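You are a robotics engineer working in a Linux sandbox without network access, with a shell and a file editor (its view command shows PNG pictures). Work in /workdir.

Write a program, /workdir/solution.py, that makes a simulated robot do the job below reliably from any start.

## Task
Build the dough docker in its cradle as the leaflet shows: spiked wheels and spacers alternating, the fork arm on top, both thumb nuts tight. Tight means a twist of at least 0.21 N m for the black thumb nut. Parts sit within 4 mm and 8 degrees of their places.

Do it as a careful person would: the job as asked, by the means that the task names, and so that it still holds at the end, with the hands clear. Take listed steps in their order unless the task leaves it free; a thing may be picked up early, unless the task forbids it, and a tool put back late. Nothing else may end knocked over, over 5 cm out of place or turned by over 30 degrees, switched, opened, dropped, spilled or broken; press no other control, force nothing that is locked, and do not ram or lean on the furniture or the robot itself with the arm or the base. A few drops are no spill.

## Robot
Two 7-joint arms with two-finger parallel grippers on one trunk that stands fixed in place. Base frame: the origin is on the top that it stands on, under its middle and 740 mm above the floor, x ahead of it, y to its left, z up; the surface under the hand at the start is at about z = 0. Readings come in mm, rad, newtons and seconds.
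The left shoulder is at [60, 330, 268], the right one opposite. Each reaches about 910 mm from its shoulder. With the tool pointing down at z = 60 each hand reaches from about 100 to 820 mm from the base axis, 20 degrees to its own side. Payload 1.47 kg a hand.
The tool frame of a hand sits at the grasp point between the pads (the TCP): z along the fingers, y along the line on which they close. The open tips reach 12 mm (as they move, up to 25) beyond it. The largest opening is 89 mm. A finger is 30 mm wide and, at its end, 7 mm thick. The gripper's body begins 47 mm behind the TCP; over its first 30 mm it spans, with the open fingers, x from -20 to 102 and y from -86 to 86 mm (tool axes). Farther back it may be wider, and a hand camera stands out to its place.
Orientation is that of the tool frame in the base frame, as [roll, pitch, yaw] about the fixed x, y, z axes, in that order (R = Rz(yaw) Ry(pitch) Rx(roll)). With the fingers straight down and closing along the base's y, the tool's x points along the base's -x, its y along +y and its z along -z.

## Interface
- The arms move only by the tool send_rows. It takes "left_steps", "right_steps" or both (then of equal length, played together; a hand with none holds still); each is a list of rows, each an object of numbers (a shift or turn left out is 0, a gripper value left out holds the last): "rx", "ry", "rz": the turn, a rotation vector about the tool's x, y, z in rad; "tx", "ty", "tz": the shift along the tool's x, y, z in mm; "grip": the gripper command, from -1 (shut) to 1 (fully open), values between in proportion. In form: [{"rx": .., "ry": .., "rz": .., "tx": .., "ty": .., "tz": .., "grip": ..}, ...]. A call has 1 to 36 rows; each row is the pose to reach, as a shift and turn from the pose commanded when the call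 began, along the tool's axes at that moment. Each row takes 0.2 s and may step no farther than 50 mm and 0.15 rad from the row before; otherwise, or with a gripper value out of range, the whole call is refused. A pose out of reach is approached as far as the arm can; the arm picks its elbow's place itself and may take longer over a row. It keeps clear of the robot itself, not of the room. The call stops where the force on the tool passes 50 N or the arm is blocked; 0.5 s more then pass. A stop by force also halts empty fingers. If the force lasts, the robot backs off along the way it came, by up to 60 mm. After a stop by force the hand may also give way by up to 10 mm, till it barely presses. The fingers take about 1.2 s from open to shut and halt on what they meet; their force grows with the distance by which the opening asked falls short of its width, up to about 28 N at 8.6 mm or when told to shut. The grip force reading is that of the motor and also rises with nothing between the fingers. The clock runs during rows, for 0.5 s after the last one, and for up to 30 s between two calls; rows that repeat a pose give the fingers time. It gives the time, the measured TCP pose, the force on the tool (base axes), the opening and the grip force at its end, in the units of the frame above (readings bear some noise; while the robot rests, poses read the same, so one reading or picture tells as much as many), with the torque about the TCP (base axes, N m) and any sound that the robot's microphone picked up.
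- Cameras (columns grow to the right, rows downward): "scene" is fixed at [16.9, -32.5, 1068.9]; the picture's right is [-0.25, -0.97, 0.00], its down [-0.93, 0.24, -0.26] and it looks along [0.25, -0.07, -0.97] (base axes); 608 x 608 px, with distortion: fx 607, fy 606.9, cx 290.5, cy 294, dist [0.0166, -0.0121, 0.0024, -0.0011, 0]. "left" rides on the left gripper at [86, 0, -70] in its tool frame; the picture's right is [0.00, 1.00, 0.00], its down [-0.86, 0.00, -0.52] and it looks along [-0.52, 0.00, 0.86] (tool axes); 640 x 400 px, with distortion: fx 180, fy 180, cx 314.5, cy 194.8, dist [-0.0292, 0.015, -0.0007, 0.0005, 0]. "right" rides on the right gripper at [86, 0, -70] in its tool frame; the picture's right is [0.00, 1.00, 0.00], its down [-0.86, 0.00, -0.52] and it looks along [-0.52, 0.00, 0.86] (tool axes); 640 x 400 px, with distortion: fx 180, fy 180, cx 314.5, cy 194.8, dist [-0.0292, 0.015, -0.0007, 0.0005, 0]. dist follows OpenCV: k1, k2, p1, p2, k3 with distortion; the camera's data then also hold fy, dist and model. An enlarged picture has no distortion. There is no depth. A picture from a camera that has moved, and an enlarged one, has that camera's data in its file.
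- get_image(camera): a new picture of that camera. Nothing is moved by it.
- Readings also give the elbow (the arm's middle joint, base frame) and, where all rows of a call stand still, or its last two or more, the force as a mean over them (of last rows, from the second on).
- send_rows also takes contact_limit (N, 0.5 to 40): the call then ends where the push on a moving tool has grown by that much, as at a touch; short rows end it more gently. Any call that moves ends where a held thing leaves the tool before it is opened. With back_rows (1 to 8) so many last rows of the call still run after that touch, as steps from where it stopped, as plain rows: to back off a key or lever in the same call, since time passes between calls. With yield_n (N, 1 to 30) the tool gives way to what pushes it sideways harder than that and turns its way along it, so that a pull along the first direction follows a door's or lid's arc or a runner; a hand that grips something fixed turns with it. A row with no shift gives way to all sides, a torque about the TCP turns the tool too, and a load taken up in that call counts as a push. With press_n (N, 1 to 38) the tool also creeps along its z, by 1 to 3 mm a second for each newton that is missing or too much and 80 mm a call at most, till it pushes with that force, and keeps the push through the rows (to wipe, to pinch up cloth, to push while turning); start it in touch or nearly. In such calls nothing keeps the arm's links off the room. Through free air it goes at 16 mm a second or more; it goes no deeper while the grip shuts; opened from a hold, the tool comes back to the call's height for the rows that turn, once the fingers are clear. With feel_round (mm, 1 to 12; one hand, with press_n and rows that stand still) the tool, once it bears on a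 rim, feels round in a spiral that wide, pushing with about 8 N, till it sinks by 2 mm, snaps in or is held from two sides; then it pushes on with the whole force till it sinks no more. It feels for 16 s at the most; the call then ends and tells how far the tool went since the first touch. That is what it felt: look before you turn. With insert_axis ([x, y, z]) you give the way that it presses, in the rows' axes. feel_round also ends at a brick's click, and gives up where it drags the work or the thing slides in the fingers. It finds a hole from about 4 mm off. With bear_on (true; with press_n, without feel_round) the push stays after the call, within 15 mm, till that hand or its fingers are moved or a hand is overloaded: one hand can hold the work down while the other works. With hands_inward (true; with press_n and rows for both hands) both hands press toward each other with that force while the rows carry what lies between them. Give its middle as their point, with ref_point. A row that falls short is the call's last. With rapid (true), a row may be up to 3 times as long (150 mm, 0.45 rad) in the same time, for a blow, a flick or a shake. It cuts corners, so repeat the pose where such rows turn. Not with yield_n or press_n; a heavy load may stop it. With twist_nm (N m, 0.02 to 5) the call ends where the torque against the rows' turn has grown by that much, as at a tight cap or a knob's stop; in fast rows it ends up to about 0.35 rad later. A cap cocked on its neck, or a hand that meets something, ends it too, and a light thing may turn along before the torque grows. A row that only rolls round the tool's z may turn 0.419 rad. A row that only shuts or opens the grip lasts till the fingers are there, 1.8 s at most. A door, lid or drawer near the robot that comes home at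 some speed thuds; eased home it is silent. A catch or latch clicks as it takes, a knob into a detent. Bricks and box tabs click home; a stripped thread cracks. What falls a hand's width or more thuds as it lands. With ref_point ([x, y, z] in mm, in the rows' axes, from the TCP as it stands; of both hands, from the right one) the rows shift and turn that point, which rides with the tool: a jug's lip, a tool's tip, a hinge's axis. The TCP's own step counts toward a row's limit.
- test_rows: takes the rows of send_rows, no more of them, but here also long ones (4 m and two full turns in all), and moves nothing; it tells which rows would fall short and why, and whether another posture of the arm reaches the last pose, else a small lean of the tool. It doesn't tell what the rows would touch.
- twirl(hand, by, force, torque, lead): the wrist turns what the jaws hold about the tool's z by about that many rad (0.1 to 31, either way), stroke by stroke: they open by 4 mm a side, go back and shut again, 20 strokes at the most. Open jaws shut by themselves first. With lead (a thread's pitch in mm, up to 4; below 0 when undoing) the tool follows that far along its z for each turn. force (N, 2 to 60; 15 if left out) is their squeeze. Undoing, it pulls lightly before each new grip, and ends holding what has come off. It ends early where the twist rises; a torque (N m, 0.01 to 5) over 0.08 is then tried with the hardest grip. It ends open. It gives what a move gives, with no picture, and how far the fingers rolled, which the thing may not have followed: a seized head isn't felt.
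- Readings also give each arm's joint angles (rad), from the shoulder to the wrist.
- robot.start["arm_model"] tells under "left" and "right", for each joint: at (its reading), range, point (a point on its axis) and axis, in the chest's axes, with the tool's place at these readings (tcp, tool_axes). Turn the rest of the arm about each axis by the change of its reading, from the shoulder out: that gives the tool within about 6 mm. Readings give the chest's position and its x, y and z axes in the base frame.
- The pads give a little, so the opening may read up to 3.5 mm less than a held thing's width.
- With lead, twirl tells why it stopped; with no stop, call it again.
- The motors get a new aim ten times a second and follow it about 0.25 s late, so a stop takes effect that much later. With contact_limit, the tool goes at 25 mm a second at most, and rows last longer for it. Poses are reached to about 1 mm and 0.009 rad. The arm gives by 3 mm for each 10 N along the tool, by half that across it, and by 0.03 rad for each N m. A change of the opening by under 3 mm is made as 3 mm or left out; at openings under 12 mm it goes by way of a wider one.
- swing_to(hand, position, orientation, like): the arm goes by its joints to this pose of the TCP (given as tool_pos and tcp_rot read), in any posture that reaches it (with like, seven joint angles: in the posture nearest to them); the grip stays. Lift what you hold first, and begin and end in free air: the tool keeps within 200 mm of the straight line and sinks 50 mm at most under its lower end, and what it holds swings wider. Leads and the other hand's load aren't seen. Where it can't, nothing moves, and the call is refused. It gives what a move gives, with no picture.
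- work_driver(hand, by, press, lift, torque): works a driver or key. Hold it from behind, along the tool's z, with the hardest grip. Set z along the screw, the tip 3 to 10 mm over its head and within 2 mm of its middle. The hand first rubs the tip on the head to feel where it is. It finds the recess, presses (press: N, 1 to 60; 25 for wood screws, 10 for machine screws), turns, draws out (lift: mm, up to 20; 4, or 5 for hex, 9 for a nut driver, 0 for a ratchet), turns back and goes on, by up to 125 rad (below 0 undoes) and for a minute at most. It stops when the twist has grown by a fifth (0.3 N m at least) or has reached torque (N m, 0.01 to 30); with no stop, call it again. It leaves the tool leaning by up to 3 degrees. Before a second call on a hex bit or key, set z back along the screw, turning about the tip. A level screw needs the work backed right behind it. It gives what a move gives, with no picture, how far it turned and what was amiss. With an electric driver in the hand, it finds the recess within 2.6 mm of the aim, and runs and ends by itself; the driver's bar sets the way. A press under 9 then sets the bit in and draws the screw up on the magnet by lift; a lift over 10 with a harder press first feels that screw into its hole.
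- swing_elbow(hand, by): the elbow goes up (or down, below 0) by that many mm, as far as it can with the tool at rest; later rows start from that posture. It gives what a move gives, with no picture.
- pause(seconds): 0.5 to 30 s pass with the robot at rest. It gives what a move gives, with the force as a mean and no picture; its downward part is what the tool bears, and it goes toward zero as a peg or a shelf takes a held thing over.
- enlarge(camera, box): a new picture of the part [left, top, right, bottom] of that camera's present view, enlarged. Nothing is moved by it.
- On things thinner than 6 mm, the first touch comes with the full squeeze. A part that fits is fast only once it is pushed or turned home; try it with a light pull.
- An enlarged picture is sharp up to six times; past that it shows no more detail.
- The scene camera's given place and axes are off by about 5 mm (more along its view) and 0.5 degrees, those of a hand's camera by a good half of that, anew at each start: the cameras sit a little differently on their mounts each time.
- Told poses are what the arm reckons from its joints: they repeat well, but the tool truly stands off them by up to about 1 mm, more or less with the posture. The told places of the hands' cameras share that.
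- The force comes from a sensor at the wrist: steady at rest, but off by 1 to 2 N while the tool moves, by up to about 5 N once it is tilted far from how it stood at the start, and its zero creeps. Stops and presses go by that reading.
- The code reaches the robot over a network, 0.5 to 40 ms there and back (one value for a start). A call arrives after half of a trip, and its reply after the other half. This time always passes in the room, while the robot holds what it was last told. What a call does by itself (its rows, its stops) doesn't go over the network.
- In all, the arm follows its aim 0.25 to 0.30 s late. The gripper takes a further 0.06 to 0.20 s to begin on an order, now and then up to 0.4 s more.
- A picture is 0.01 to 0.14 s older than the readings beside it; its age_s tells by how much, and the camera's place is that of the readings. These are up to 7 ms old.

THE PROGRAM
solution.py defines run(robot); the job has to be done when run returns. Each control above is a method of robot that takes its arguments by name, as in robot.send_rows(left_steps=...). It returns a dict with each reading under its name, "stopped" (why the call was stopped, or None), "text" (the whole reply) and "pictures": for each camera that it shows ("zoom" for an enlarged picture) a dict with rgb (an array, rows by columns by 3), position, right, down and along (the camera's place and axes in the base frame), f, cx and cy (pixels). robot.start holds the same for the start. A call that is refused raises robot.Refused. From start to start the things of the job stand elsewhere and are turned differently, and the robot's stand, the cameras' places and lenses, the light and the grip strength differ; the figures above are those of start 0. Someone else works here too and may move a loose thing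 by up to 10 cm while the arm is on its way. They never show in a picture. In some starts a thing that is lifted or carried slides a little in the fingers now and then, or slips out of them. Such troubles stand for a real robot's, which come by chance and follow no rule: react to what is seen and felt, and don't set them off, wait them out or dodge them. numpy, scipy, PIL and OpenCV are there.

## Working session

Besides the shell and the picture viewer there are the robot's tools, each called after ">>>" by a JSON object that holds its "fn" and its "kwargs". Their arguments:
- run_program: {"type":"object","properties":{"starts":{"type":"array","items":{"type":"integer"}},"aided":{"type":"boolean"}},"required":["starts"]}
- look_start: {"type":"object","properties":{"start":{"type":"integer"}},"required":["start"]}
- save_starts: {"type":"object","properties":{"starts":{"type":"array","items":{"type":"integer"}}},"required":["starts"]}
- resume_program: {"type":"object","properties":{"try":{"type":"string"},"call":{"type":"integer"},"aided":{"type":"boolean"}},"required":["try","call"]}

Start 0 reads:
t: 0.0
left_tool_pos: [440.9, 258.5, 258.3]
left_tcp_rot: [3.14, -0.002, -3.139]
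left_wrist_force: [0.0, 0.0, 0.0]
left_moment: [0.0, 0.0, 0.0]
left_grip_width: 88.7
left_grasp_force: 0.2
left_joint angles: [1.342, -0.574, -0.96, 2.229, -0.482, 1.304, -2.534]
left_elbow: [71.9, 470.1, 529.8]
right_tool_pos: [374.2, -115.7, 310.3]
right_tcp_rot: [-3.142, 0.0, 3.141]
right_wrist_force: [0.0, 0.0, 0.0]
right_moment: [0.0, 0.0, 0.0]
right_grip_width: 88.7
right_grasp_force: 0.1
right_joint angles: [0.869, -0.346, -0.229, 2.142, -0.079, 1.339, -2.47]
right_elbow: [36.1, -377.0, 560.9]
chest position: [-0.1, 0.0, 268.0]
chest axes: [[1.0, 0.0, 0.0], [0.0, 1.0, 0.0], [0.0, 0.0, 1.0]]
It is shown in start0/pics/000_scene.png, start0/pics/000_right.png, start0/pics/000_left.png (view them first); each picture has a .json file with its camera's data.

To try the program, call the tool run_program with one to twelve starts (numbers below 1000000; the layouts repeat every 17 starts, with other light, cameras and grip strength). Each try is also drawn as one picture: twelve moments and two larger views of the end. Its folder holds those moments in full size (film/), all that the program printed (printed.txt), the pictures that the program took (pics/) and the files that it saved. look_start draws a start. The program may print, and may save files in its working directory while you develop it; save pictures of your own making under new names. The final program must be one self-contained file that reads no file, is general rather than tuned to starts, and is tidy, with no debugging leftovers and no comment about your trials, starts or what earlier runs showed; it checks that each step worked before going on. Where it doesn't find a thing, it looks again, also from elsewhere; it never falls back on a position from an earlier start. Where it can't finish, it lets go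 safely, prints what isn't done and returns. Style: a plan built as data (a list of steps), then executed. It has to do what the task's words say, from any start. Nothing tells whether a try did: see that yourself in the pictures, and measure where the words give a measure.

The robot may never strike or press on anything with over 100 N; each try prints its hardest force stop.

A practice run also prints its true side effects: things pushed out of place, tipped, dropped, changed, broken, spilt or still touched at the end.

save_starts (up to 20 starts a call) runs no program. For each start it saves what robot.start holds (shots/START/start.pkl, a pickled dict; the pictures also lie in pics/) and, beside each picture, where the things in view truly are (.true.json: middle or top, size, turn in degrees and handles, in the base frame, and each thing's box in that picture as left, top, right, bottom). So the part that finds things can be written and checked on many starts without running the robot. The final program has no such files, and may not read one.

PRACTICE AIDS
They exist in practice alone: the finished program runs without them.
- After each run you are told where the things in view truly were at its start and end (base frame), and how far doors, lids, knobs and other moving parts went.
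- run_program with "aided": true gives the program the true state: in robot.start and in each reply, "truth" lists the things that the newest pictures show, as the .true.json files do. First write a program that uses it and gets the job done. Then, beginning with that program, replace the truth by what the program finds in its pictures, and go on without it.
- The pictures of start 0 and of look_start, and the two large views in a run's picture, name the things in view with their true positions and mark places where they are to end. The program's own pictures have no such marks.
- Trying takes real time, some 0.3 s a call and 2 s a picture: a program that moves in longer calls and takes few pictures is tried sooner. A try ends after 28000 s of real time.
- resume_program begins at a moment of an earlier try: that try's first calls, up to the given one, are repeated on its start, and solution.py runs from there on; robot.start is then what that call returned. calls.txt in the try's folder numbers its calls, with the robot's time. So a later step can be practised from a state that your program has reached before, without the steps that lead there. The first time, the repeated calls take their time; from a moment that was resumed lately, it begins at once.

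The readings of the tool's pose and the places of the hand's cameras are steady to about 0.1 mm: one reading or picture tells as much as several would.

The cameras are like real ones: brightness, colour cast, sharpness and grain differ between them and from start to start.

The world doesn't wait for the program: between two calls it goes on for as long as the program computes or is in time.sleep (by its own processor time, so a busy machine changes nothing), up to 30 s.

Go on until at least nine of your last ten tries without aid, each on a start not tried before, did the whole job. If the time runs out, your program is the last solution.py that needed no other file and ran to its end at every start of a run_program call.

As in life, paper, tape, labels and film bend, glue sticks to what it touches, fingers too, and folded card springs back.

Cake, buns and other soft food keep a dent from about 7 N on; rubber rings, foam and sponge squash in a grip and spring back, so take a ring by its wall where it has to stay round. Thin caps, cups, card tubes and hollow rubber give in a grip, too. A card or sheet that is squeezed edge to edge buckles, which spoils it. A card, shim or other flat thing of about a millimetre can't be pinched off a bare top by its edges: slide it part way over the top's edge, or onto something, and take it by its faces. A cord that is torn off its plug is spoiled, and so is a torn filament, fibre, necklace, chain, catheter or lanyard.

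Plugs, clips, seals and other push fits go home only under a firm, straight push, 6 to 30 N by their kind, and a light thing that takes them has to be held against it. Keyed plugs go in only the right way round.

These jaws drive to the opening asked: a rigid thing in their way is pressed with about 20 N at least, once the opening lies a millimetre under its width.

```bash
cd /workdir; ls -laR . | head -50; cat start0/pics/*.json; nproc; free -g; python3 -c "import sys,cv2,numpy,scipy;print(sys.version,cv2.__version__,numpy.__version__,scipy.__version__)"
```

```text
.:
total 16
drwxr-xr-x  4 agent agent 4096 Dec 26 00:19 .
drwxr-xr-x 22 root  root  4096 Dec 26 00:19 ..
drwxr-xr-x  2 agent agent 4096 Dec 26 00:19 pics
drwxr-xr-x  3 agent agent 4096 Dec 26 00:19 start0

./pics:
total 8
drwxr-xr-x 2 agent agent 4096 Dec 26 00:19 .
drwxr-xr-x 4 agent agent 4096 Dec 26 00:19 ..

./start0:
total 12
drwxr-xr-x 3 agent agent 4096 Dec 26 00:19 .
drwxr-xr-x 4 agent agent 4096 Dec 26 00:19 ..
drwxr-xr-x 2 agent agent 4096 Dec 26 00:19 pics

./start0/pics:
total 1196
drwxr-xr-x 2 agent agent   4096 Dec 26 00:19 .
drwxr-xr-x 3 agent agent   4096 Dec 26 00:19 ..
-rw-r--r-- 1 agent agent    270 Jan  1  1970 000_left.json
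-rw-r--r-- 1 agent agent 337313 Jan  1  1970 000_left.png
-rw-r--r-- 1 agent agent    271 Jan  1  1970 000_right.json
-rw-r--r-- 1 agent agent 332313 Jan  1  1970 000_right.png
-rw-r--r-- 1 agent agent    274 Jan  1  1970 000_scene.json
-rw-r--r-- 1 agent agent 524831 Jan  1  1970 000_scene.png
{"position": [354.7, 257.5, 328.2], "right": [-0.0015, 1.0, 0.0027], "down": [0.8564, -0.0001, 0.5164], "along": [0.5164, 0.003, -0.8564], "f": 180.0, "cx": 314.5, "cy": 194.8, "fy": 180.0, "dist": [-0.0292, 0.015, -0.0007, 0.0005, 0], "model": "radial", "age_s": 0.122}{"position": [287.5, -115.9, 380.7], "right": [0.0002, 1.0, 0.0003], "down": [0.8558, -0.0003, 0.5172], "along": [0.5172, 0.0001, -0.8558], "f": 180.0, "cx": 314.5, "cy": 194.8, "fy": 180.0, "dist": [-0.0292, 0.015, -0.0007, 0.0005, 0], "model": "radial", "age_s": 0.124}{"position": [16.9, -32.5, 1068.9], "right": [-0.2537, -0.9673, 0.0], "down": [-0.9335, 0.2448, -0.262], "along": [0.2534, -0.0665, -0.9651], "f": 607.0, "cx": 290.5, "cy": 294.0, "fy": 606.9, "dist": [0.0166, -0.0121, 0.0024, -0.0011, 0], "model": "radial", "age_s": 0.128}2
               total        used        free      shared  buff/cache   available
Mem:               3           0           3           0           0           3
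Swap:              0           0           0
3.13.15 (main, Aug  5 2026, 12:25:43) [GCC 15.3.0] 4.12.0 2.3.5 1.16.1
```

View /workdir/start0/pics/000_scene.png

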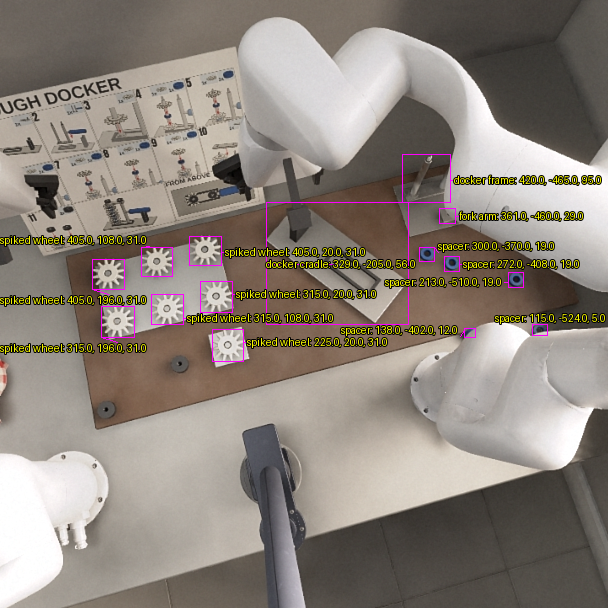

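View /workdir/start0/pics/000_right.png

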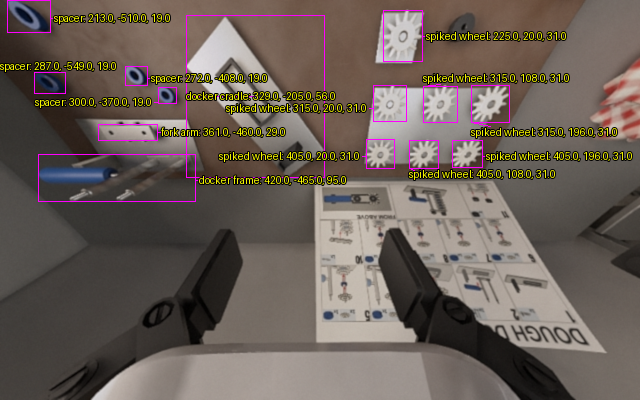

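View /workdir/start0/pics/000_left.png

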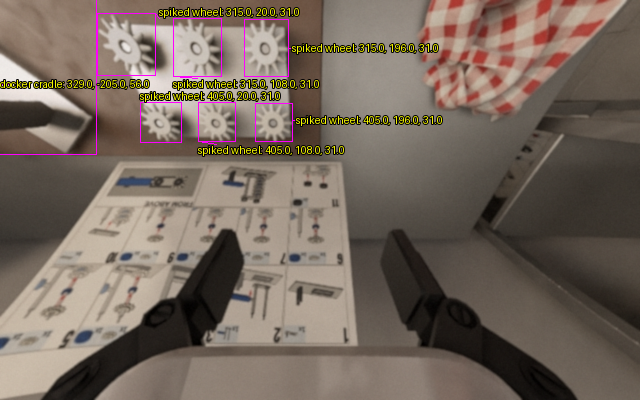

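>>> {"fn": "save_starts", "kwargs": {"starts": [0,1,2,3,4,5,6,7,8,9,10,11,12,13,14,15,16]}}

```text
shots/0: start.pkl, pics/000_scene.true.json, pics/000_right.true.json, pics/000_left.true.json
shots/1: start.pkl, pics/000_scene.true.json, pics/000_right.true.json, pics/000_left.true.json
shots/2: start.pkl, pics/000_scene.true.json, pics/000_right.true.json, pics/000_left.true.json
shots/3: start.pkl, pics/000_scene.true.json, pics/000_right.true.json, pics/000_left.true.json
shots/4: start.pkl, pics/000_scene.true.json, pics/000_right.true.json, pics/000_left.true.json
shots/5: start.pkl, pics/000_scene.true.json, pics/000_right.true.json, pics/000_left.true.json
shots/6: start.pkl, pics/000_scene.true.json, pics/000_right.true.json, pics/000_left.true.json
shots/7: start.pkl, pics/000_scene.true.json, pics/000_right.true.json, pics/000_left.true.json
shots/8: start.pkl, pics/000_scene.true.json, pics/000_right.true.json, pics/000_left.true.json
shots/9: start.pkl, pics/000_scene.true.json, pics/000_right.true.json, pics/000_left.true.json
shots/10: start.pkl, pics/000_scene.true.json, pics/000_right.true.json, pics/000_left.true.json
shots/11: start.pkl, pics/000_scene.true.json, pics/000_right.true.json, pics/000_left.true.json
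shots/12: start.pkl, pics/000_scene.true.json, pics/000_right.true.json, pics/000_left.true.json
shots/13: start.pkl, pics/000_scene.true.json, pics/000_right.true.json, pics/000_left.true.json
shots/14: start.pkl, pics/000_scene.true.json, pics/000_right.true.json, pics/000_left.true.json
shots/15: start.pkl, pics/000_scene.true.json, pics/000_right.true.json, pics/000_left.true.json
shots/16: start.pkl, pics/000_scene.true.json, pics/000_right.true.json, pics/000_left.true.json
```

>>> {"fn": "look_start", "kwargs": {"start": 1}}

```text
t: 0.0
left_tool_pos: [417.9, 198.4, 305.0]
left_tcp_rot: [-3.141, 0.0, -3.141]
left_wrist_force: [0.0, 0.0, 0.0]
left_moment: [0.0, 0.0, 0.0]
left_grip_width: 88.7
left_grasp_force: 0.0
left_joint angles: [0.672, -0.344, -0.271, 2.152, -0.094, 1.325, -2.704]
left_elbow: [29.0, 373.0, 561.0]
right_tool_pos: [402.7, -228.0, 269.6]
right_tcp_rot: [3.141, 0.0, -3.141]
right_wrist_force: [0.0, 0.0, 0.0]
right_moment: [0.0, 0.0, 0.0]
right_grip_width: 88.7
right_grasp_force: 0.1
right_joint angles: [1.34, -0.66, -0.833, 2.29, -0.482, 1.358, -2.407]
right_elbow: [62.7, -486.0, 521.0]
chest position: [-0.0, -0.1, 267.9]
chest axes: [[1.0, 0.0004, 0.0], [-0.0004, 1.0, 0.0], [0.0, 0.0, 1.0]]
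pictures: runs/002_start1/pics/000_scene.png, runs/002_start1/pics/000_right.png, runs/002_start1/pics/000_left.png
```

```bash
cd /workdir; ls shots/0 shots/0/pics runs/*; python3 -m json.tool shots/0/pics/000_scene.true.json | tr -d ' \n' | sed 's/},{/},\n{/g'; echo; python3 - <<'E'
import pickle
s=pickle.load(open('shots/0/start.pkl','rb'))
for k,v in s.items():
    if k=='pictures':
        for c,p in v.items(): print(c,{a:(b if a!='rgb' else b.shape) for a,b in p.items()})
    else: print(k,':',v)
E
```

```text
runs/002_start1:
pics

shots/0:
pics
start.pkl

shots/0/pics:
000_left.json
000_left.png
000_left.true.json
000_right.json
000_right.png
000_right.true.json
000_scene.json
000_scene.png
000_scene.true.json
{"time_s":0.0,"things":[{"name":"dockercradle","centre":[329.0,-205.0,56.0],"size":[250.0,100.0,83.0],"yaw":37.0,"tilt":0,"foot_top_z":[14.0,97.0],"box":[266,202,408,324]},
{"name":"dockerframe","centre":[420.0,-465.0,95.0],"size":[200.0,27.0,155.0],"yaw":-90.0,"tilt":0,"foot_top_z":[18.0,173.0],"box":[402,154,450,202]},
{"name":"spikedwheel","centre":[405.0,20.0,31.0],"size":[56.0,56.0,10.0],"yaw":-90.0,"tilt":0,"foot_top_z":[26.0,36.0],"box":[189,236,221,265]},
{"name":"spacer","centre":[300.0,-370.0,19.0],"size":[25.0,25.0,9.0],"yaw":-90.0,"tilt":0,"foot_top_z":[14.0,23.0],"box":[419,247,434,261]},
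{"name":"spikedwheel","centre":[405.0,108.0,31.0],"size":[56.0,56.0,10.0],"yaw":-90.0,"tilt":0,"foot_top_z":[26.0,36.0],"box":[141,247,172,276]},
{"name":"spacer","centre":[272.0,-408.0,19.0],"size":[25.0,25.0,9.0],"yaw":89.0,"tilt":0,"foot_top_z":[14.0,23.0],"box":[444,256,459,271]},
{"name":"spikedwheel","centre":[405.0,196.0,31.0],"size":[56.0,56.0,10.0],"yaw":-90.0,"tilt":0,"foot_top_z":[26.0,36.0],"box":[92,259,124,289]},
{"name":"spacer","centre":[287.0,-549.0,19.0],"size":[25.0,25.0,9.0],"yaw":31.0,"tilt":0,"foot_top_z":[14.0,23.0]},
{"name":"spikedwheel","centre":[315.0,20.0,31.0],"size":[56.0,56.0,10.0],"yaw":-90.0,"tilt":0,"foot_top_z":[26.0,36.0],"box":[200,281,232,312]},
{"name":"spacer","centre":[213.0,-510.0,19.0],"size":[25.0,25.0,9.0],"yaw":-136.0,"tilt":0,"foot_top_z":[14.0,23.0],"box":[508,272,523,287]},
{"name":"spikedwheel","centre":[315.0,108.0,31.0],"size":[56.0,56.0,10.0],"yaw":-90.0,"tilt":0,"foot_top_z":[26.0,36.0],"box":[151,294,183,324]},
{"name":"spacer","centre":[138.0,-402.0,12.0],"size":[25.0,25.0,9.0],"yaw":156.0,"tilt":52,"foot_top_z":[-3.0,27.0],"box":[464,328,475,337]},
{"name":"spikedwheel","centre":[315.0,196.0,31.0],"size":[56.0,56.0,10.0],"yaw":-90.0,"tilt":0,"foot_top_z":[26.0,36.0],"box":[101,306,134,337]},
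{"name":"spacer","centre":[115.0,-524.0,5.0],"size":[25.0,25.0,9.0],"yaw":-163.0,"tilt":180,"foot_top_z":[0.0,9.0],"box":[532,324,547,335]},
{"name":"spikedwheel","centre":[225.0,20.0,31.0],"size":[56.0,56.0,10.0],"yaw":-90.0,"tilt":0,"foot_top_z":[26.0,36.0],"box":[212,329,243,361]},
{"name":"forkarm","centre":[361.0,-460.0,29.0],"size":[90.0,26.0,6.0],"yaw":-90.0,"tilt":0,"foot_top_z":[26.0,32.0],"box":[439,208,455,223]}]}
stopped : None
text : t: 0.0
left_tool_pos: [440.9, 258.5, 258.3]
left_tcp_rot: [3.14, -0.002, -3.139]
left_wrist_force: [0.0, 0.0, 0.0]
left_moment: [0.0, 0.0, 0.0]
left_grip_width: 88.7
left_grasp_force: 0.2
left_joint angles: [1.342, -0.574, -0.96, 2.229, -0.482, 1.304, -2.534]
left_elbow: [71.9, 470.1, 529.8]
right_tool_pos: [374.2, -115.7, 310.3]
right_tcp_rot: [-3.142, 0.0, 3.141]
right_wrist_force: [0.0, 0.0, 0.0]
right_moment: [0.0, 0.0, 0.0]
right_grip_width: 88.7
right_grasp_force: 0.1
right_joint angles: [0.869, -0.346, -0.229, 2.142, -0.079, 1.339, -2.47]
right_elbow: [36.1, -377.0, 560.9]
chest position: [-0.1, 0.0, 268.0]
chest axes: [[1.0, 0.0, 0.0], [0.0, 1.0, 0.0], [0.0, 0.0, 1.0]]
t : 0.0
left_tool_pos : [440.9, 258.5, 258.3]
left_tcp_rot : [3.14, -0.002, -3.139]
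left_wrist_force : [0.0, 0.0, 0.0]
left_moment : [0.0, 0.0, 0.0]
left_grip_width : 88.7
left_grasp_force : 0.2
left_joint angles : [1.342, -0.574, -0.96, 2.229, -0.482, 1.304, -2.534]
left_elbow : [71.9, 470.1, 529.8]
right_tool_pos : [374.2, -115.7, 310.3]
right_tcp_rot : [-3.142, 0.0, 3.141]
right_wrist_force : [0.0, 0.0, 0.0]
right_moment : [0.0, 0.0, 0.0]
right_grip_width : 88.7
right_grasp_force : 0.1
right_joint angles : [0.869, -0.346, -0.229, 2.142, -0.079, 1.339, -2.47]
right_elbow : [36.1, -377.0, 560.9]
chest position : [-0.1, 0.0, 268.0]
chest axes : [[1.0, 0.0, 0.0], [0.0, 1.0, 0.0], [0.0, 0.0, 1.0]]
scene {'position': array([  16.9,  -32.5, 1068.9]), 'right': array([-0.2537, -0.9673,  0.    ]), 'down': array([-0.9335,  0.2448, -0.262 ]), 'along': array([ 0.2534, -0.0665, -0.9651]), 'f': 607.0, 'cx': 290.5, 'cy': 294.0, 'fy': 606.9, 'dist': array([ 0.0166, -0.0121,  0.0024, -0.0011,  0.    ]), 'model': 'radial', 'age_s': 0.128, 'rgb': (608, 608, 3)}
right {'position': array([ 287.5, -115.9,  380.7]), 'right': array([2.e-04, 1.e+00, 3.e-04]), 'down': array([ 8.558e-01, -3.000e-04,  5.172e-01]), 'along': array([ 5.172e-01,  1.000e-04, -8.558e-01]), 'f': 180.0, 'cx': 314.5, 'cy': 194.8, 'fy': 180.0, 'dist': array([-0.0292,  0.015 , -0.0007,  0.0005,  0.    ]), 'model': 'radial', 'age_s': 0.124, 'rgb': (400, 640, 3)}
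left {'position': array([354.7, 257.5, 328.2]), 'right': array([-0.0015,  1.    ,  0.0027]), 'down': array([ 8.564e-01, -1.000e-04,  5.164e-01]), 'along': array([ 0.5164,  0.003 , -0.8564]), 'f': 180.0, 'cx': 314.5, 'cy': 194.8, 'fy': 180.0, 'dist': array([-0.0292,  0.015 , -0.0007,  0.0005,  0.    ]), 'model': 'radial', 'age_s': 0.122, 'rgb': (400, 640, 3)}
arm_model : {'left': {'at': [1.34286, -0.57421, -0.96028, 2.22861, -0.48101, 1.30289, -2.53492], 'range': [[-3.05433, 3.05433], [-2.02458, 2.05949], [-3.05433, 3.05433], [-0.05236, 3.15905], [-3.05433, 3.05433], [-1.65806, 3.10669], [-3.05433, 3.05433]], 'point': [[60.0, 330.0, 0.0], [60.0, 330.0, 0.0], [24.0, 485.1, 246.0], [71.7, 470.2, 262.4], [378.6, 301.4, 237.2], [378.6, 301.4, 237.2], [441.0, 258.4, 140.0]], 'axis': [[0.0, 0.0, -1.0], [0.9741, 0.2259, 0.0], [0.1227, -0.5292, -0.8396], [0.4031, 0.7996, -0.4451], [-0.7926, 0.5482, 0.2669], [0.569, 0.8223, 0.0009], [0.0013, -0.0021, 1.0]], 'slides': [False, False, False, False, False, False, False], 'tcp': [440.8, 258.7, -9.7], 'tool_axes': [[-1.0, -0.0014, 0.0013], [-0.0014, 1.0, 0.0021], [-0.0013, 0.0021, -1.0]]}, 'right': {'at': [0.87005, -0.3454, -0.22934, 2.14117, -0.07924, 1.33849, -2.46929], 'range': [[-3.05433, 3.05433], [-2.02458, 2.05949], [-3.05433, 3.05433], [-0.05236, 3.15905], [-3.05433, 3.05433], [-1.65806, 3.10669], [-3.05433, 3.05433]], 'point': [[60.0, -330.0, 0.0], [60.0, -330.0, 0.0], [-4.0, -405.8, 275.7], [36.2, -376.8, 293.0], [314.7, -163.0, 289.3], [314.7, -163.0, 289.3], [374.2, -115.7, 192.3]], 'axis': [[0.0, 0.0, 1.0], [-0.7643, 0.6449, 0.0], [-0.2184, -0.2588, 0.9409], [-0.6064, 0.7914, 0.077], [0.7615, 0.6058, -0.2304], [-0.6226, 0.7825, 0.0], [-0.0002, -0.0002, -1.0]], 'slides': [False, False, False, False, False, False, False], 'tcp':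 [374.1, -115.7, 42.5], 'tool_axes': [[-1.0, 0.0002, 0.0002], [0.0002, 1.0, -0.0002], [-0.0002, -0.0002, -1.0]]}}
```

View /workdir/runs/002_start1/pics/000_scene.png

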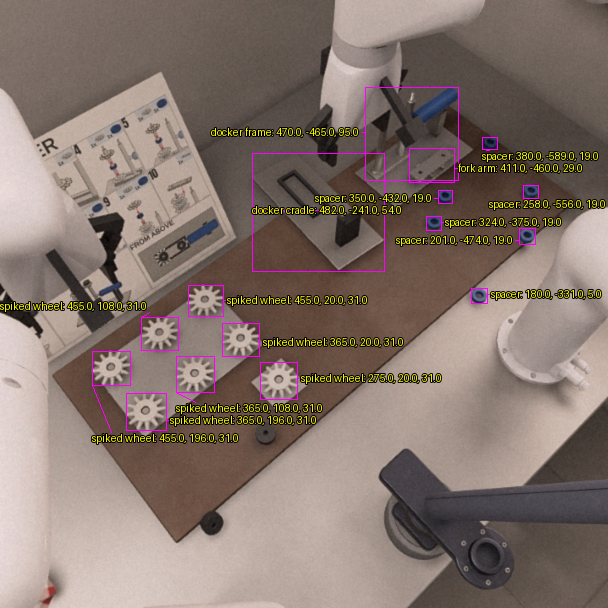

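```bash
cd /workdir; mkdir -p v; python3 - <<'E'
import pickle,json,numpy as np,cv2
from PIL import Image
ims=[]
for i in range(17):
    s=pickle.load(open(f'shots/{i}/start.pkl','rb'))
    ims.append(s['pictures']['scene']['rgb'])
    T={}
    for c in ('scene','left','right'):
        for t in json.load(open(f'shots/{i}/pics/000_{c}.true.json'))['things']:
            T[(t['name'],tuple(t['centre']))]=t
    p=s['pictures']['scene']
    print('==',i,p['position'],p['along'],p['f'],p['rgb'].shape,s['left_tool_pos'],s['right_tool_pos'],s['pictures']['left']['f'],s['pictures']['right']['f'])
    for nm in ('docker cradle','docker frame','fork arm'):
        for k,t in T.items():
            if k[0]==nm: print('  ',nm,t['centre'],t['size'],t['yaw'],t['tilt'],t['foot_top_z'])
    print('   wheels',[tuple(int(x) for x in k[1]) for k in T if k[0]=='spiked wheel'],set(tuple(t['size']) for k,t in T.items() if k[0]=='spiked wheel'))
    print('   spacers',[tuple(int(x) for x in k[1])+(t['tilt'],) for k,t in T.items() if k[0]=='spacer'])
    print('   other',[(t['name'],t['centre'],t['size']) for k,t in T.items() if k[0] not in('spacer','spiked wheel','docker cradle','docker frame','fork arm')])
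for n,grp in enumerate([ims[2:8],ims[8:14],ims[14:17]+ims[0:2]+ims[0:1]]):
    Image.fromarray(np.vstack([np.hstack(grp[:3]),np.hstack(grp[3:])])).save(f'v/all{n}.png')
E
```

```text
== 0 [  16.9  -32.5 1068.9] [ 0.2534 -0.0665 -0.9651] 607.0 (608, 608, 3) [440.9, 258.5, 258.3] [374.2, -115.7, 310.3] 180.0 180.0
   docker cradle [329.0, -205.0, 56.0] [250.0, 100.0, 83.0] 37.0 0 [14.0, 97.0]
   docker frame [420.0, -465.0, 95.0] [200.0, 27.0, 155.0] -90.0 0 [18.0, 173.0]
   fork arm [361.0, -460.0, 29.0] [90.0, 26.0, 6.0] -90.0 0 [26.0, 32.0]
   wheels [(405, 20, 31), (405, 108, 31), (405, 196, 31), (315, 20, 31), (315, 108, 31), (315, 196, 31), (225, 20, 31)] {(56.0, 56.0, 10.0)}
   spacers [(300, -370, 19, 0), (272, -408, 19, 0), (287, -549, 19, 0), (213, -510, 19, 0), (138, -402, 12, 52), (115, -524, 5, 180)]
   other []
== 1 [-14.  244.3 935.9] [ 0.3691 -0.3234 -0.8713] 651.0 (608, 608, 3) [417.9, 198.4, 305.0] [402.7, -228.0, 269.6] 180.0 180.0
   docker cradle [482.0, -241.0, 54.0] [250.0, 100.0, 83.0] 176.0 1 [11.0, 97.0]
   docker frame [470.0, -465.0, 95.0] [200.0, 27.0, 155.0] -90.0 0 [18.0, 173.0]
   fork arm [411.0, -460.0, 29.0] [90.0, 26.0, 6.0] -90.0 0 [26.0, 32.0]
   wheels [(455, 20, 31), (455, 108, 31), (455, 196, 31), (365, 20, 31), (365, 108, 31), (365, 196, 31), (275, 20, 31)] {(56.0, 56.0, 10.0)}
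   spacers [(324, -375, 19, 0), (350, -432, 19, 0), (380, -589, 19, 0), (258, -556, 19, 0), (180, -331, 5, 0), (201, -474, 19, 0)]
   other []
== 2 [ -37.6   36.3 1065.7] [ 0.362  -0.0545 -0.9306] 597.8 (608, 608, 3) [407.6, 361.9, 280.4] [389.1, -45.7, 296.1] 180.0 180.0
   docker cradle [338.0, -102.0, 56.0] [250.0, 100.0, 83.0] -113.0 0 [14.0, 97.0]
   docker frame [470.0, -365.0, 95.0] [200.0, 27.0, 155.0] -90.0 0 [18.0, 173.0]
   fork arm [411.0, -360.0, 29.0] [90.0, 26.0, 6.0] -90.0 0 [26.0, 32.0]
   wheels [(455, 120, 31), (455, 208, 31), (455, 296, 31), (365, 120, 31), (365, 208, 31), (365, 296, 31), (275, 120, 31)] {(56.0, 56.0, 10.0)}
   spacers [(488, -24, 19, 0), (347, -434, 19, 0), (325, -323, 19, 0), (222, -339, 19, 0), (247, -456, 19, 0), (276, -290, 19, 0)]
   other []
== 3 [ -72.7   17.9 1406.5] [ 0.2915 -0.1408 -0.9462] 842.4 (608, 608, 3) [483.0, 114.8, 259.3] [415.9, -203.3, 304.2] 180.0 180.0
   docker cradle [342.0, -207.0, 56.0] [250.0, 100.0, 83.0] 45.0 0 [14.0, 97.0]
   docker frame [470.0, -515.0, 95.0] [200.0, 27.0, 155.0] -90.0 0 [18.0, 173.0]
   fork arm [411.0, -510.0, 29.0] [90.0, 26.0, 6.0] -90.0 0 [26.0, 32.0]
   wheels [(455, -30, 31), (455, 58, 31), (455, 146, 31), (365, -30, 31), (365, 58, 31), (365, 146, 31), (275, -30, 31)] {(56.0, 56.0, 10.0)}
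   spacers [(504, -341, 19, 0), (350, -482, 19, 0), (352, -621, 19, 0), (221, -454, 19, 0), (221, -596, 19, 0), (275, -435, 19, 0)]
   other []
== 4 [-291.7 -757.8 1197.5] [ 0.4197  0.4277 -0.8006] 778.6 (608, 608, 3) [411.7, 210.1, 261.7] [423.8, -188.6, 314.4] 180.0 180.0
   docker cradle [340.0, -153.0, 56.0] [250.0, 100.0, 83.0] -54.0 0 [14.0, 97.0]
   docker frame [420.0, -465.0, 95.0] [200.0, 27.0, 155.0] -90.0 0 [18.0, 173.0]
   fork arm [361.0, -460.0, 29.0] [90.0, 26.0, 6.0] -90.0 0 [26.0, 32.0]
   wheels [(405, 20, 31), (405, 108, 31), (405, 196, 31), (315, 20, 31), (315, 108, 31), (315, 196, 31), (225, 20, 31)] {(56.0, 56.0, 10.0)}
   spacers [(284, -371, 19, 0), (303, -574, 19, 0), (300, -494, 19, 0), (196, -406, 19, 0), (156, -528, 19, 0), (229, -547, 19, 0)]
   other []
== 5 [ -22.8  -78.4 1046.7] [ 0.2615 -0.0434 -0.9642] 581.0 (608, 608, 3) [396.3, 239.2, 315.6] [368.1, -132.9, 355.2] 180.0 180.0
   docker cradle [327.0, -173.0, 56.0] [250.0, 100.0, 83.0] 101.0 0 [14.0, 97.0]
   docker frame [420.0, -465.0, 95.0] [200.0, 27.0, 155.0] -90.0 0 [18.0, 173.0]
   fork arm [361.0, -460.0, 29.0] [90.0, 26.0, 6.0] -90.0 0 [26.0, 32.0]
   wheels [(405, 20, 31), (405, 108, 31), (405, 196, 31), (315, 20, 31), (315, 108, 31), (315, 196, 31), (225, 20, 31)] {(56.0, 56.0, 10.0)}
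   spacers [(460, -301, 19, 0), (300, -432, 19, 0), (297, -534, 19, 0), (230, -505, 19, 0), (147, -434, 19, 0), (234, -573, 19, 0)]
   other []
== 6 [-184.5  302.7  722. ] [ 0.562  -0.4742 -0.6777] 718.2 (608, 608, 3) [317.3, 43.7, 368.4] [179.7, -712.1, 293.8] 180.0 180.0
   docker cradle [352.0, -287.0, 56.0] [250.0, 100.0, 83.0] 77.0 0 [14.0, 97.0]
   docker frame [420.0, -565.0, 95.0] [200.0, 27.0, 155.0] -90.0 0 [18.0, 173.0]
   fork arm [361.0, -560.0, 29.0] [90.0, 26.0, 6.0] -90.0 0 [26.0, 32.0]
   wheels [(405, -80, 31), (405, 8, 31), (405, 96, 31), (315, -80, 31), (315, 8, 31), (315, 96, 31), (225, -80, 31)] {(56.0, 56.0, 10.0)}
   spacers [(464, -414, 19, 0), (291, -642, 19, 0), (279, -536, 19, 0), (164, -495, 19, 0), (192, -424, 19, 0), (257, -490, 19, 0)]
   other []
== 7 [147.9 626.5 638.5] [ 0.3187 -0.7022 -0.6367] 790.0 (608, 608, 3) [348.4, 178.8, 364.4] [376.2, -110.4, 343.0] 180.0 180.0
   docker cradle [419.0, -220.0, 56.0] [250.0, 100.0, 83.0] 19.0 0 [14.0, 97.0]
   docker frame [470.0, -465.0, 95.0] [200.0, 27.0, 155.0] -90.0 0 [18.0, 173.0]
   fork arm [411.0, -460.0, 29.0] [90.0, 26.0, 6.0] -90.0 0 [26.0, 32.0]
   wheels [(455, 20, 31), (455, 108, 31), (455, 196, 31), (365, 20, 31), (365, 108, 31), (365, 196, 31), (275, 20, 31)] {(56.0, 56.0, 10.0)}
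   spacers [(350, -370, 19, 0), (350, -432, 19, 0), (339, -546, 19, 0), (239, -537, 19, 0), (290, -470, 19, 0), (217, -478, 19, 0)]
   other []
== 8 [-9.0000e-01 -3.0800e+01  1.1107e+03] [ 0.2205 -0.064  -0.9733] 602.2 (608, 608, 3) [409.5, 216.1, 282.6] [439.5, -144.7, 270.9] 180.0 180.0
   docker cradle [305.0, -185.0, 56.0] [250.0, 100.0, 83.0] -90.0 0 [14.0, 97.0]
   docker frame [420.0, -465.0, 95.0] [200.0, 27.0, 155.0] -90.0 0 [18.0, 173.0]
   fork arm [361.0, -460.0, 29.0] [90.0, 26.0, 6.0] -90.0 0 [26.0, 32.0]
   wheels [(405, 20, 31), (405, 108, 31), (405, 196, 31), (315, 20, 31), (315, 108, 31), (315, 196, 31), (225, 20, 31)] {(56.0, 56.0, 10.0)}
   spacers [(411, -139, 19, 0), (300, -432, 19, 0), (300, -494, 19, 0), (180, -544, 19, 0), (157, -402, 19, 0), (250, -587, 19, 0)]
   other []
== 9 [ 81.9 737.6 673.5] [ 0.2544 -0.7276 -0.637 ] 672.5 (608, 608, 3) [331.6, 410.8, 349.7] [461.7, 25.8, 353.7] 180.0 180.0
   docker cradle [286.0, -9.0, 56.0] [250.0, 100.0, 83.0] 2.0 0 [14.0, 97.0]
   docker frame [420.0, -365.0, 95.0] [200.0, 27.0, 155.0] -90.0 0 [18.0, 173.0]
   fork arm [361.0, -360.0, 29.0] [90.0, 26.0, 6.0] -90.0 0 [26.0, 32.0]
   wheels [(405, 120, 31), (405, 208, 31), (405, 296, 31), (315, 120, 31), (315, 208, 31), (315, 296, 31), (225, 120, 31)] {(56.0, 56.0, 10.0)}
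   spacers [(423, -138, 19, 0), (275, -348, 19, 0), (293, -402, 19, 0), (156, -285, 19, 0), (195, -336, 19, 0), (257, -473, 19, 0)]
   other []
== 10 [-73.9 366.9 899.7] [ 0.4433 -0.3928 -0.8057] 705.5 (608, 608, 3) [382.4, 260.7, 326.9] [381.6, -86.9, 326.3] 180.0 180.0
   docker cradle [351.0, -125.0, 56.0] [250.0, 100.0, 83.0] 133.0 0 [14.0, 97.0]
   docker frame [470.0, -415.0, 95.0] [200.0, 27.0, 155.0] -90.0 0 [18.0, 173.0]
   fork arm [411.0, -410.0, 29.0] [90.0, 26.0, 6.0] -90.0 0 [26.0, 32.0]
   wheels [(455, 70, 31), (455, 158, 31), (455, 246, 31), (365, 70, 31), (365, 158, 31), (365, 246, 31), (275, 70, 31)] {(56.0, 56.0, 10.0)}
   spacers [(350, -320, 19, 0), (355, -411, 19, 0), (353, -495, 19, 0), (257, -384, 19, 0), (182, -339, 12, 90), (274, -477, 19, 0)]
   other []
== 11 [  28.3   39.5 1092.2] [ 0.2325 -0.0375 -0.9719] 572.2 (608, 608, 3) [364.0, 366.3, 367.7] [461.8, -27.8, 357.6] 180.0 180.0
   docker cradle [330.0, -84.0, 56.0] [250.0, 100.0, 83.0] 9.0 0 [14.0, 97.0]
   docker frame [420.0, -365.0, 95.0] [200.0, 27.0, 155.0] -90.0 0 [18.0, 173.0]
   fork arm [361.0, -360.0, 29.0] [90.0, 26.0, 6.0] -90.0 0 [26.0, 32.0]
   wheels [(405, 120, 31), (405, 208, 31), (405, 296, 31), (315, 120, 31), (315, 208, 31), (315, 296, 31), (225, 120, 31)] {(56.0, 56.0, 10.0)}
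   spacers [(415, -206, 19, 0), (303, -410, 19, 0), (288, -487, 19, 0), (170, -274, 19, 0), (188, -387, 19, 0), (230, -464, 19, 0)]
   other []
== 12 [-121.9  252.8  954.8] [ 0.4317 -0.296  -0.8521] 708.4 (608, 608, 3) [415.5, 203.5, 261.7] [436.5, -154.2, 274.3] 180.0 180.0
   docker cradle [324.0, -185.0, 56.0] [250.0, 100.0, 83.0] 177.0 0 [14.0, 97.0]
   docker frame [420.0, -465.0, 95.0] [200.0, 27.0, 155.0] -90.0 0 [18.0, 173.0]
   fork arm [361.0, -460.0, 29.0] [90.0, 26.0, 6.0] -90.0 0 [26.0, 32.0]
   wheels [(405, 20, 31), (405, 108, 31), (405, 196, 31), (315, 20, 31), (315, 108, 31), (315, 196, 31), (225, 20, 31)] {(56.0, 56.0, 10.0)}
   spacers [(388, -314, 19, 0), (289, -426, 19, 0), (309, -541, 19, 0), (193, -481, 19, 0), (173, -379, 19, 0), (214, -427, 19, 0)]
   other []
== 13 [ 48.7 344.2 975.3] [ 0.2724 -0.4106 -0.8702] 636.2 (608, 608, 3) [413.4, 208.8, 318.1] [379.8, -94.9, 356.3] 180.0 180.0
   docker cradle [296.0, -193.0, 56.0] [250.0, 100.0, 83.0] 140.0 0 [14.0, 97.0]
   docker frame [420.0, -465.0, 95.0] [200.0, 27.0, 155.0] -90.0 0 [18.0, 173.0]
   fork arm [361.0, -460.0, 29.0] [90.0, 26.0, 6.0] -90.0 0 [26.0, 32.0]
   wheels [(405, 20, 31), (405, 108, 31), (405, 196, 31), (315, 20, 31), (315, 108, 31), (315, 196, 31), (225, 20, 31)] {(56.0, 56.0, 10.0)}
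   spacers [(300, -370, 19, 0), (289, -568, 19, 0), (308, -428, 19, 0), (171, -552, 19, 0), (150, -478, 19, 0), (193, -420, 19, 0)]
   other []
== 14 [ 41.  701.9 804.9] [ 0.3379 -0.5732 -0.7465] 733.8 (608, 608, 3) [415.3, 466.8, 343.3] [462.0, 14.3, 326.5] 180.0 180.0
   docker cradle [357.0, -89.0, 56.0] [250.0, 100.0, 83.0] 116.0 0 [14.0, 97.0]
   docker frame [420.0, -365.0, 95.0] [200.0, 27.0, 155.0] -90.0 0 [18.0, 173.0]
   fork arm [361.0, -360.0, 29.0] [90.0, 26.0, 6.0] -90.0 0 [26.0, 32.0]
   wheels [(405, 120, 31), (405, 208, 31), (405, 296, 31), (315, 120, 31), (315, 208, 31), (315, 296, 31), (225, 120, 31)] {(56.0, 56.0, 10.0)}
   spacers [(300, -270, 19, 0), (289, -438, 19, 0), (300, -394, 19, 0), (245, -451, 19, 0), (186, -319, 19, 0), (174, -261, 19, 0)]
   other []
== 15 [-45.2 659.2 550.8] [ 0.5207 -0.6609 -0.5405] 747.4 (608, 608, 3) [384.1, 258.0, 298.1] [375.8, -109.8, 330.5] 180.0 180.0
   docker cradle [424.0, -171.0, 56.0] [250.0, 100.0, 83.0] 23.0 0 [14.0, 97.0]
   docker frame [470.0, -415.0, 95.0] [200.0, 27.0, 155.0] -90.0 0 [18.0, 173.0]
   fork arm [411.0, -410.0, 29.0] [90.0, 26.0, 6.0] -90.0 0 [26.0, 32.0]
   wheels [(455, 70, 31), (455, 158, 31), (455, 246, 31), (365, 70, 31), (365, 158, 31), (365, 246, 31), (275, 70, 31)] {(56.0, 56.0, 10.0)}
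   spacers [(330, -40, 19, 0), (350, -382, 19, 0), (345, -485, 19, 0), (230, -432, 19, 0), (269, -500, 19, 0), (288, -444, 19, 0)]
   other []
== 16 [156.  552.6 638.7] [ 0.2772 -0.7736 -0.5698] 713.1 (608, 608, 3) [389.1, 43.4, 305.5] [444.1, -313.2, 273.2] 180.0 180.0
   docker cradle [385.0, -260.0, 56.0] [250.0, 100.0, 83.0] -4.0 0 [14.0, 97.0]
   docker frame [470.0, -565.0, 95.0] [200.0, 27.0, 155.0] -90.0 0 [18.0, 173.0]
   fork arm [411.0, -560.0, 29.0] [90.0, 26.0, 6.0] -90.0 0 [26.0, 32.0]
   wheels [(455, -80, 31), (455, 8, 31), (455, 96, 31), (365, -80, 31), (365, 8, 31), (365, 96, 31), (275, -80, 31)] {(56.0, 56.0, 10.0)}
   spacers [(431, -374, 19, 0), (331, -528, 19, 0), (349, -619, 19, 0), (247, -598, 19, 0), (230, -452, 19, 0), (288, -413, 19, 0)]
   other []
```

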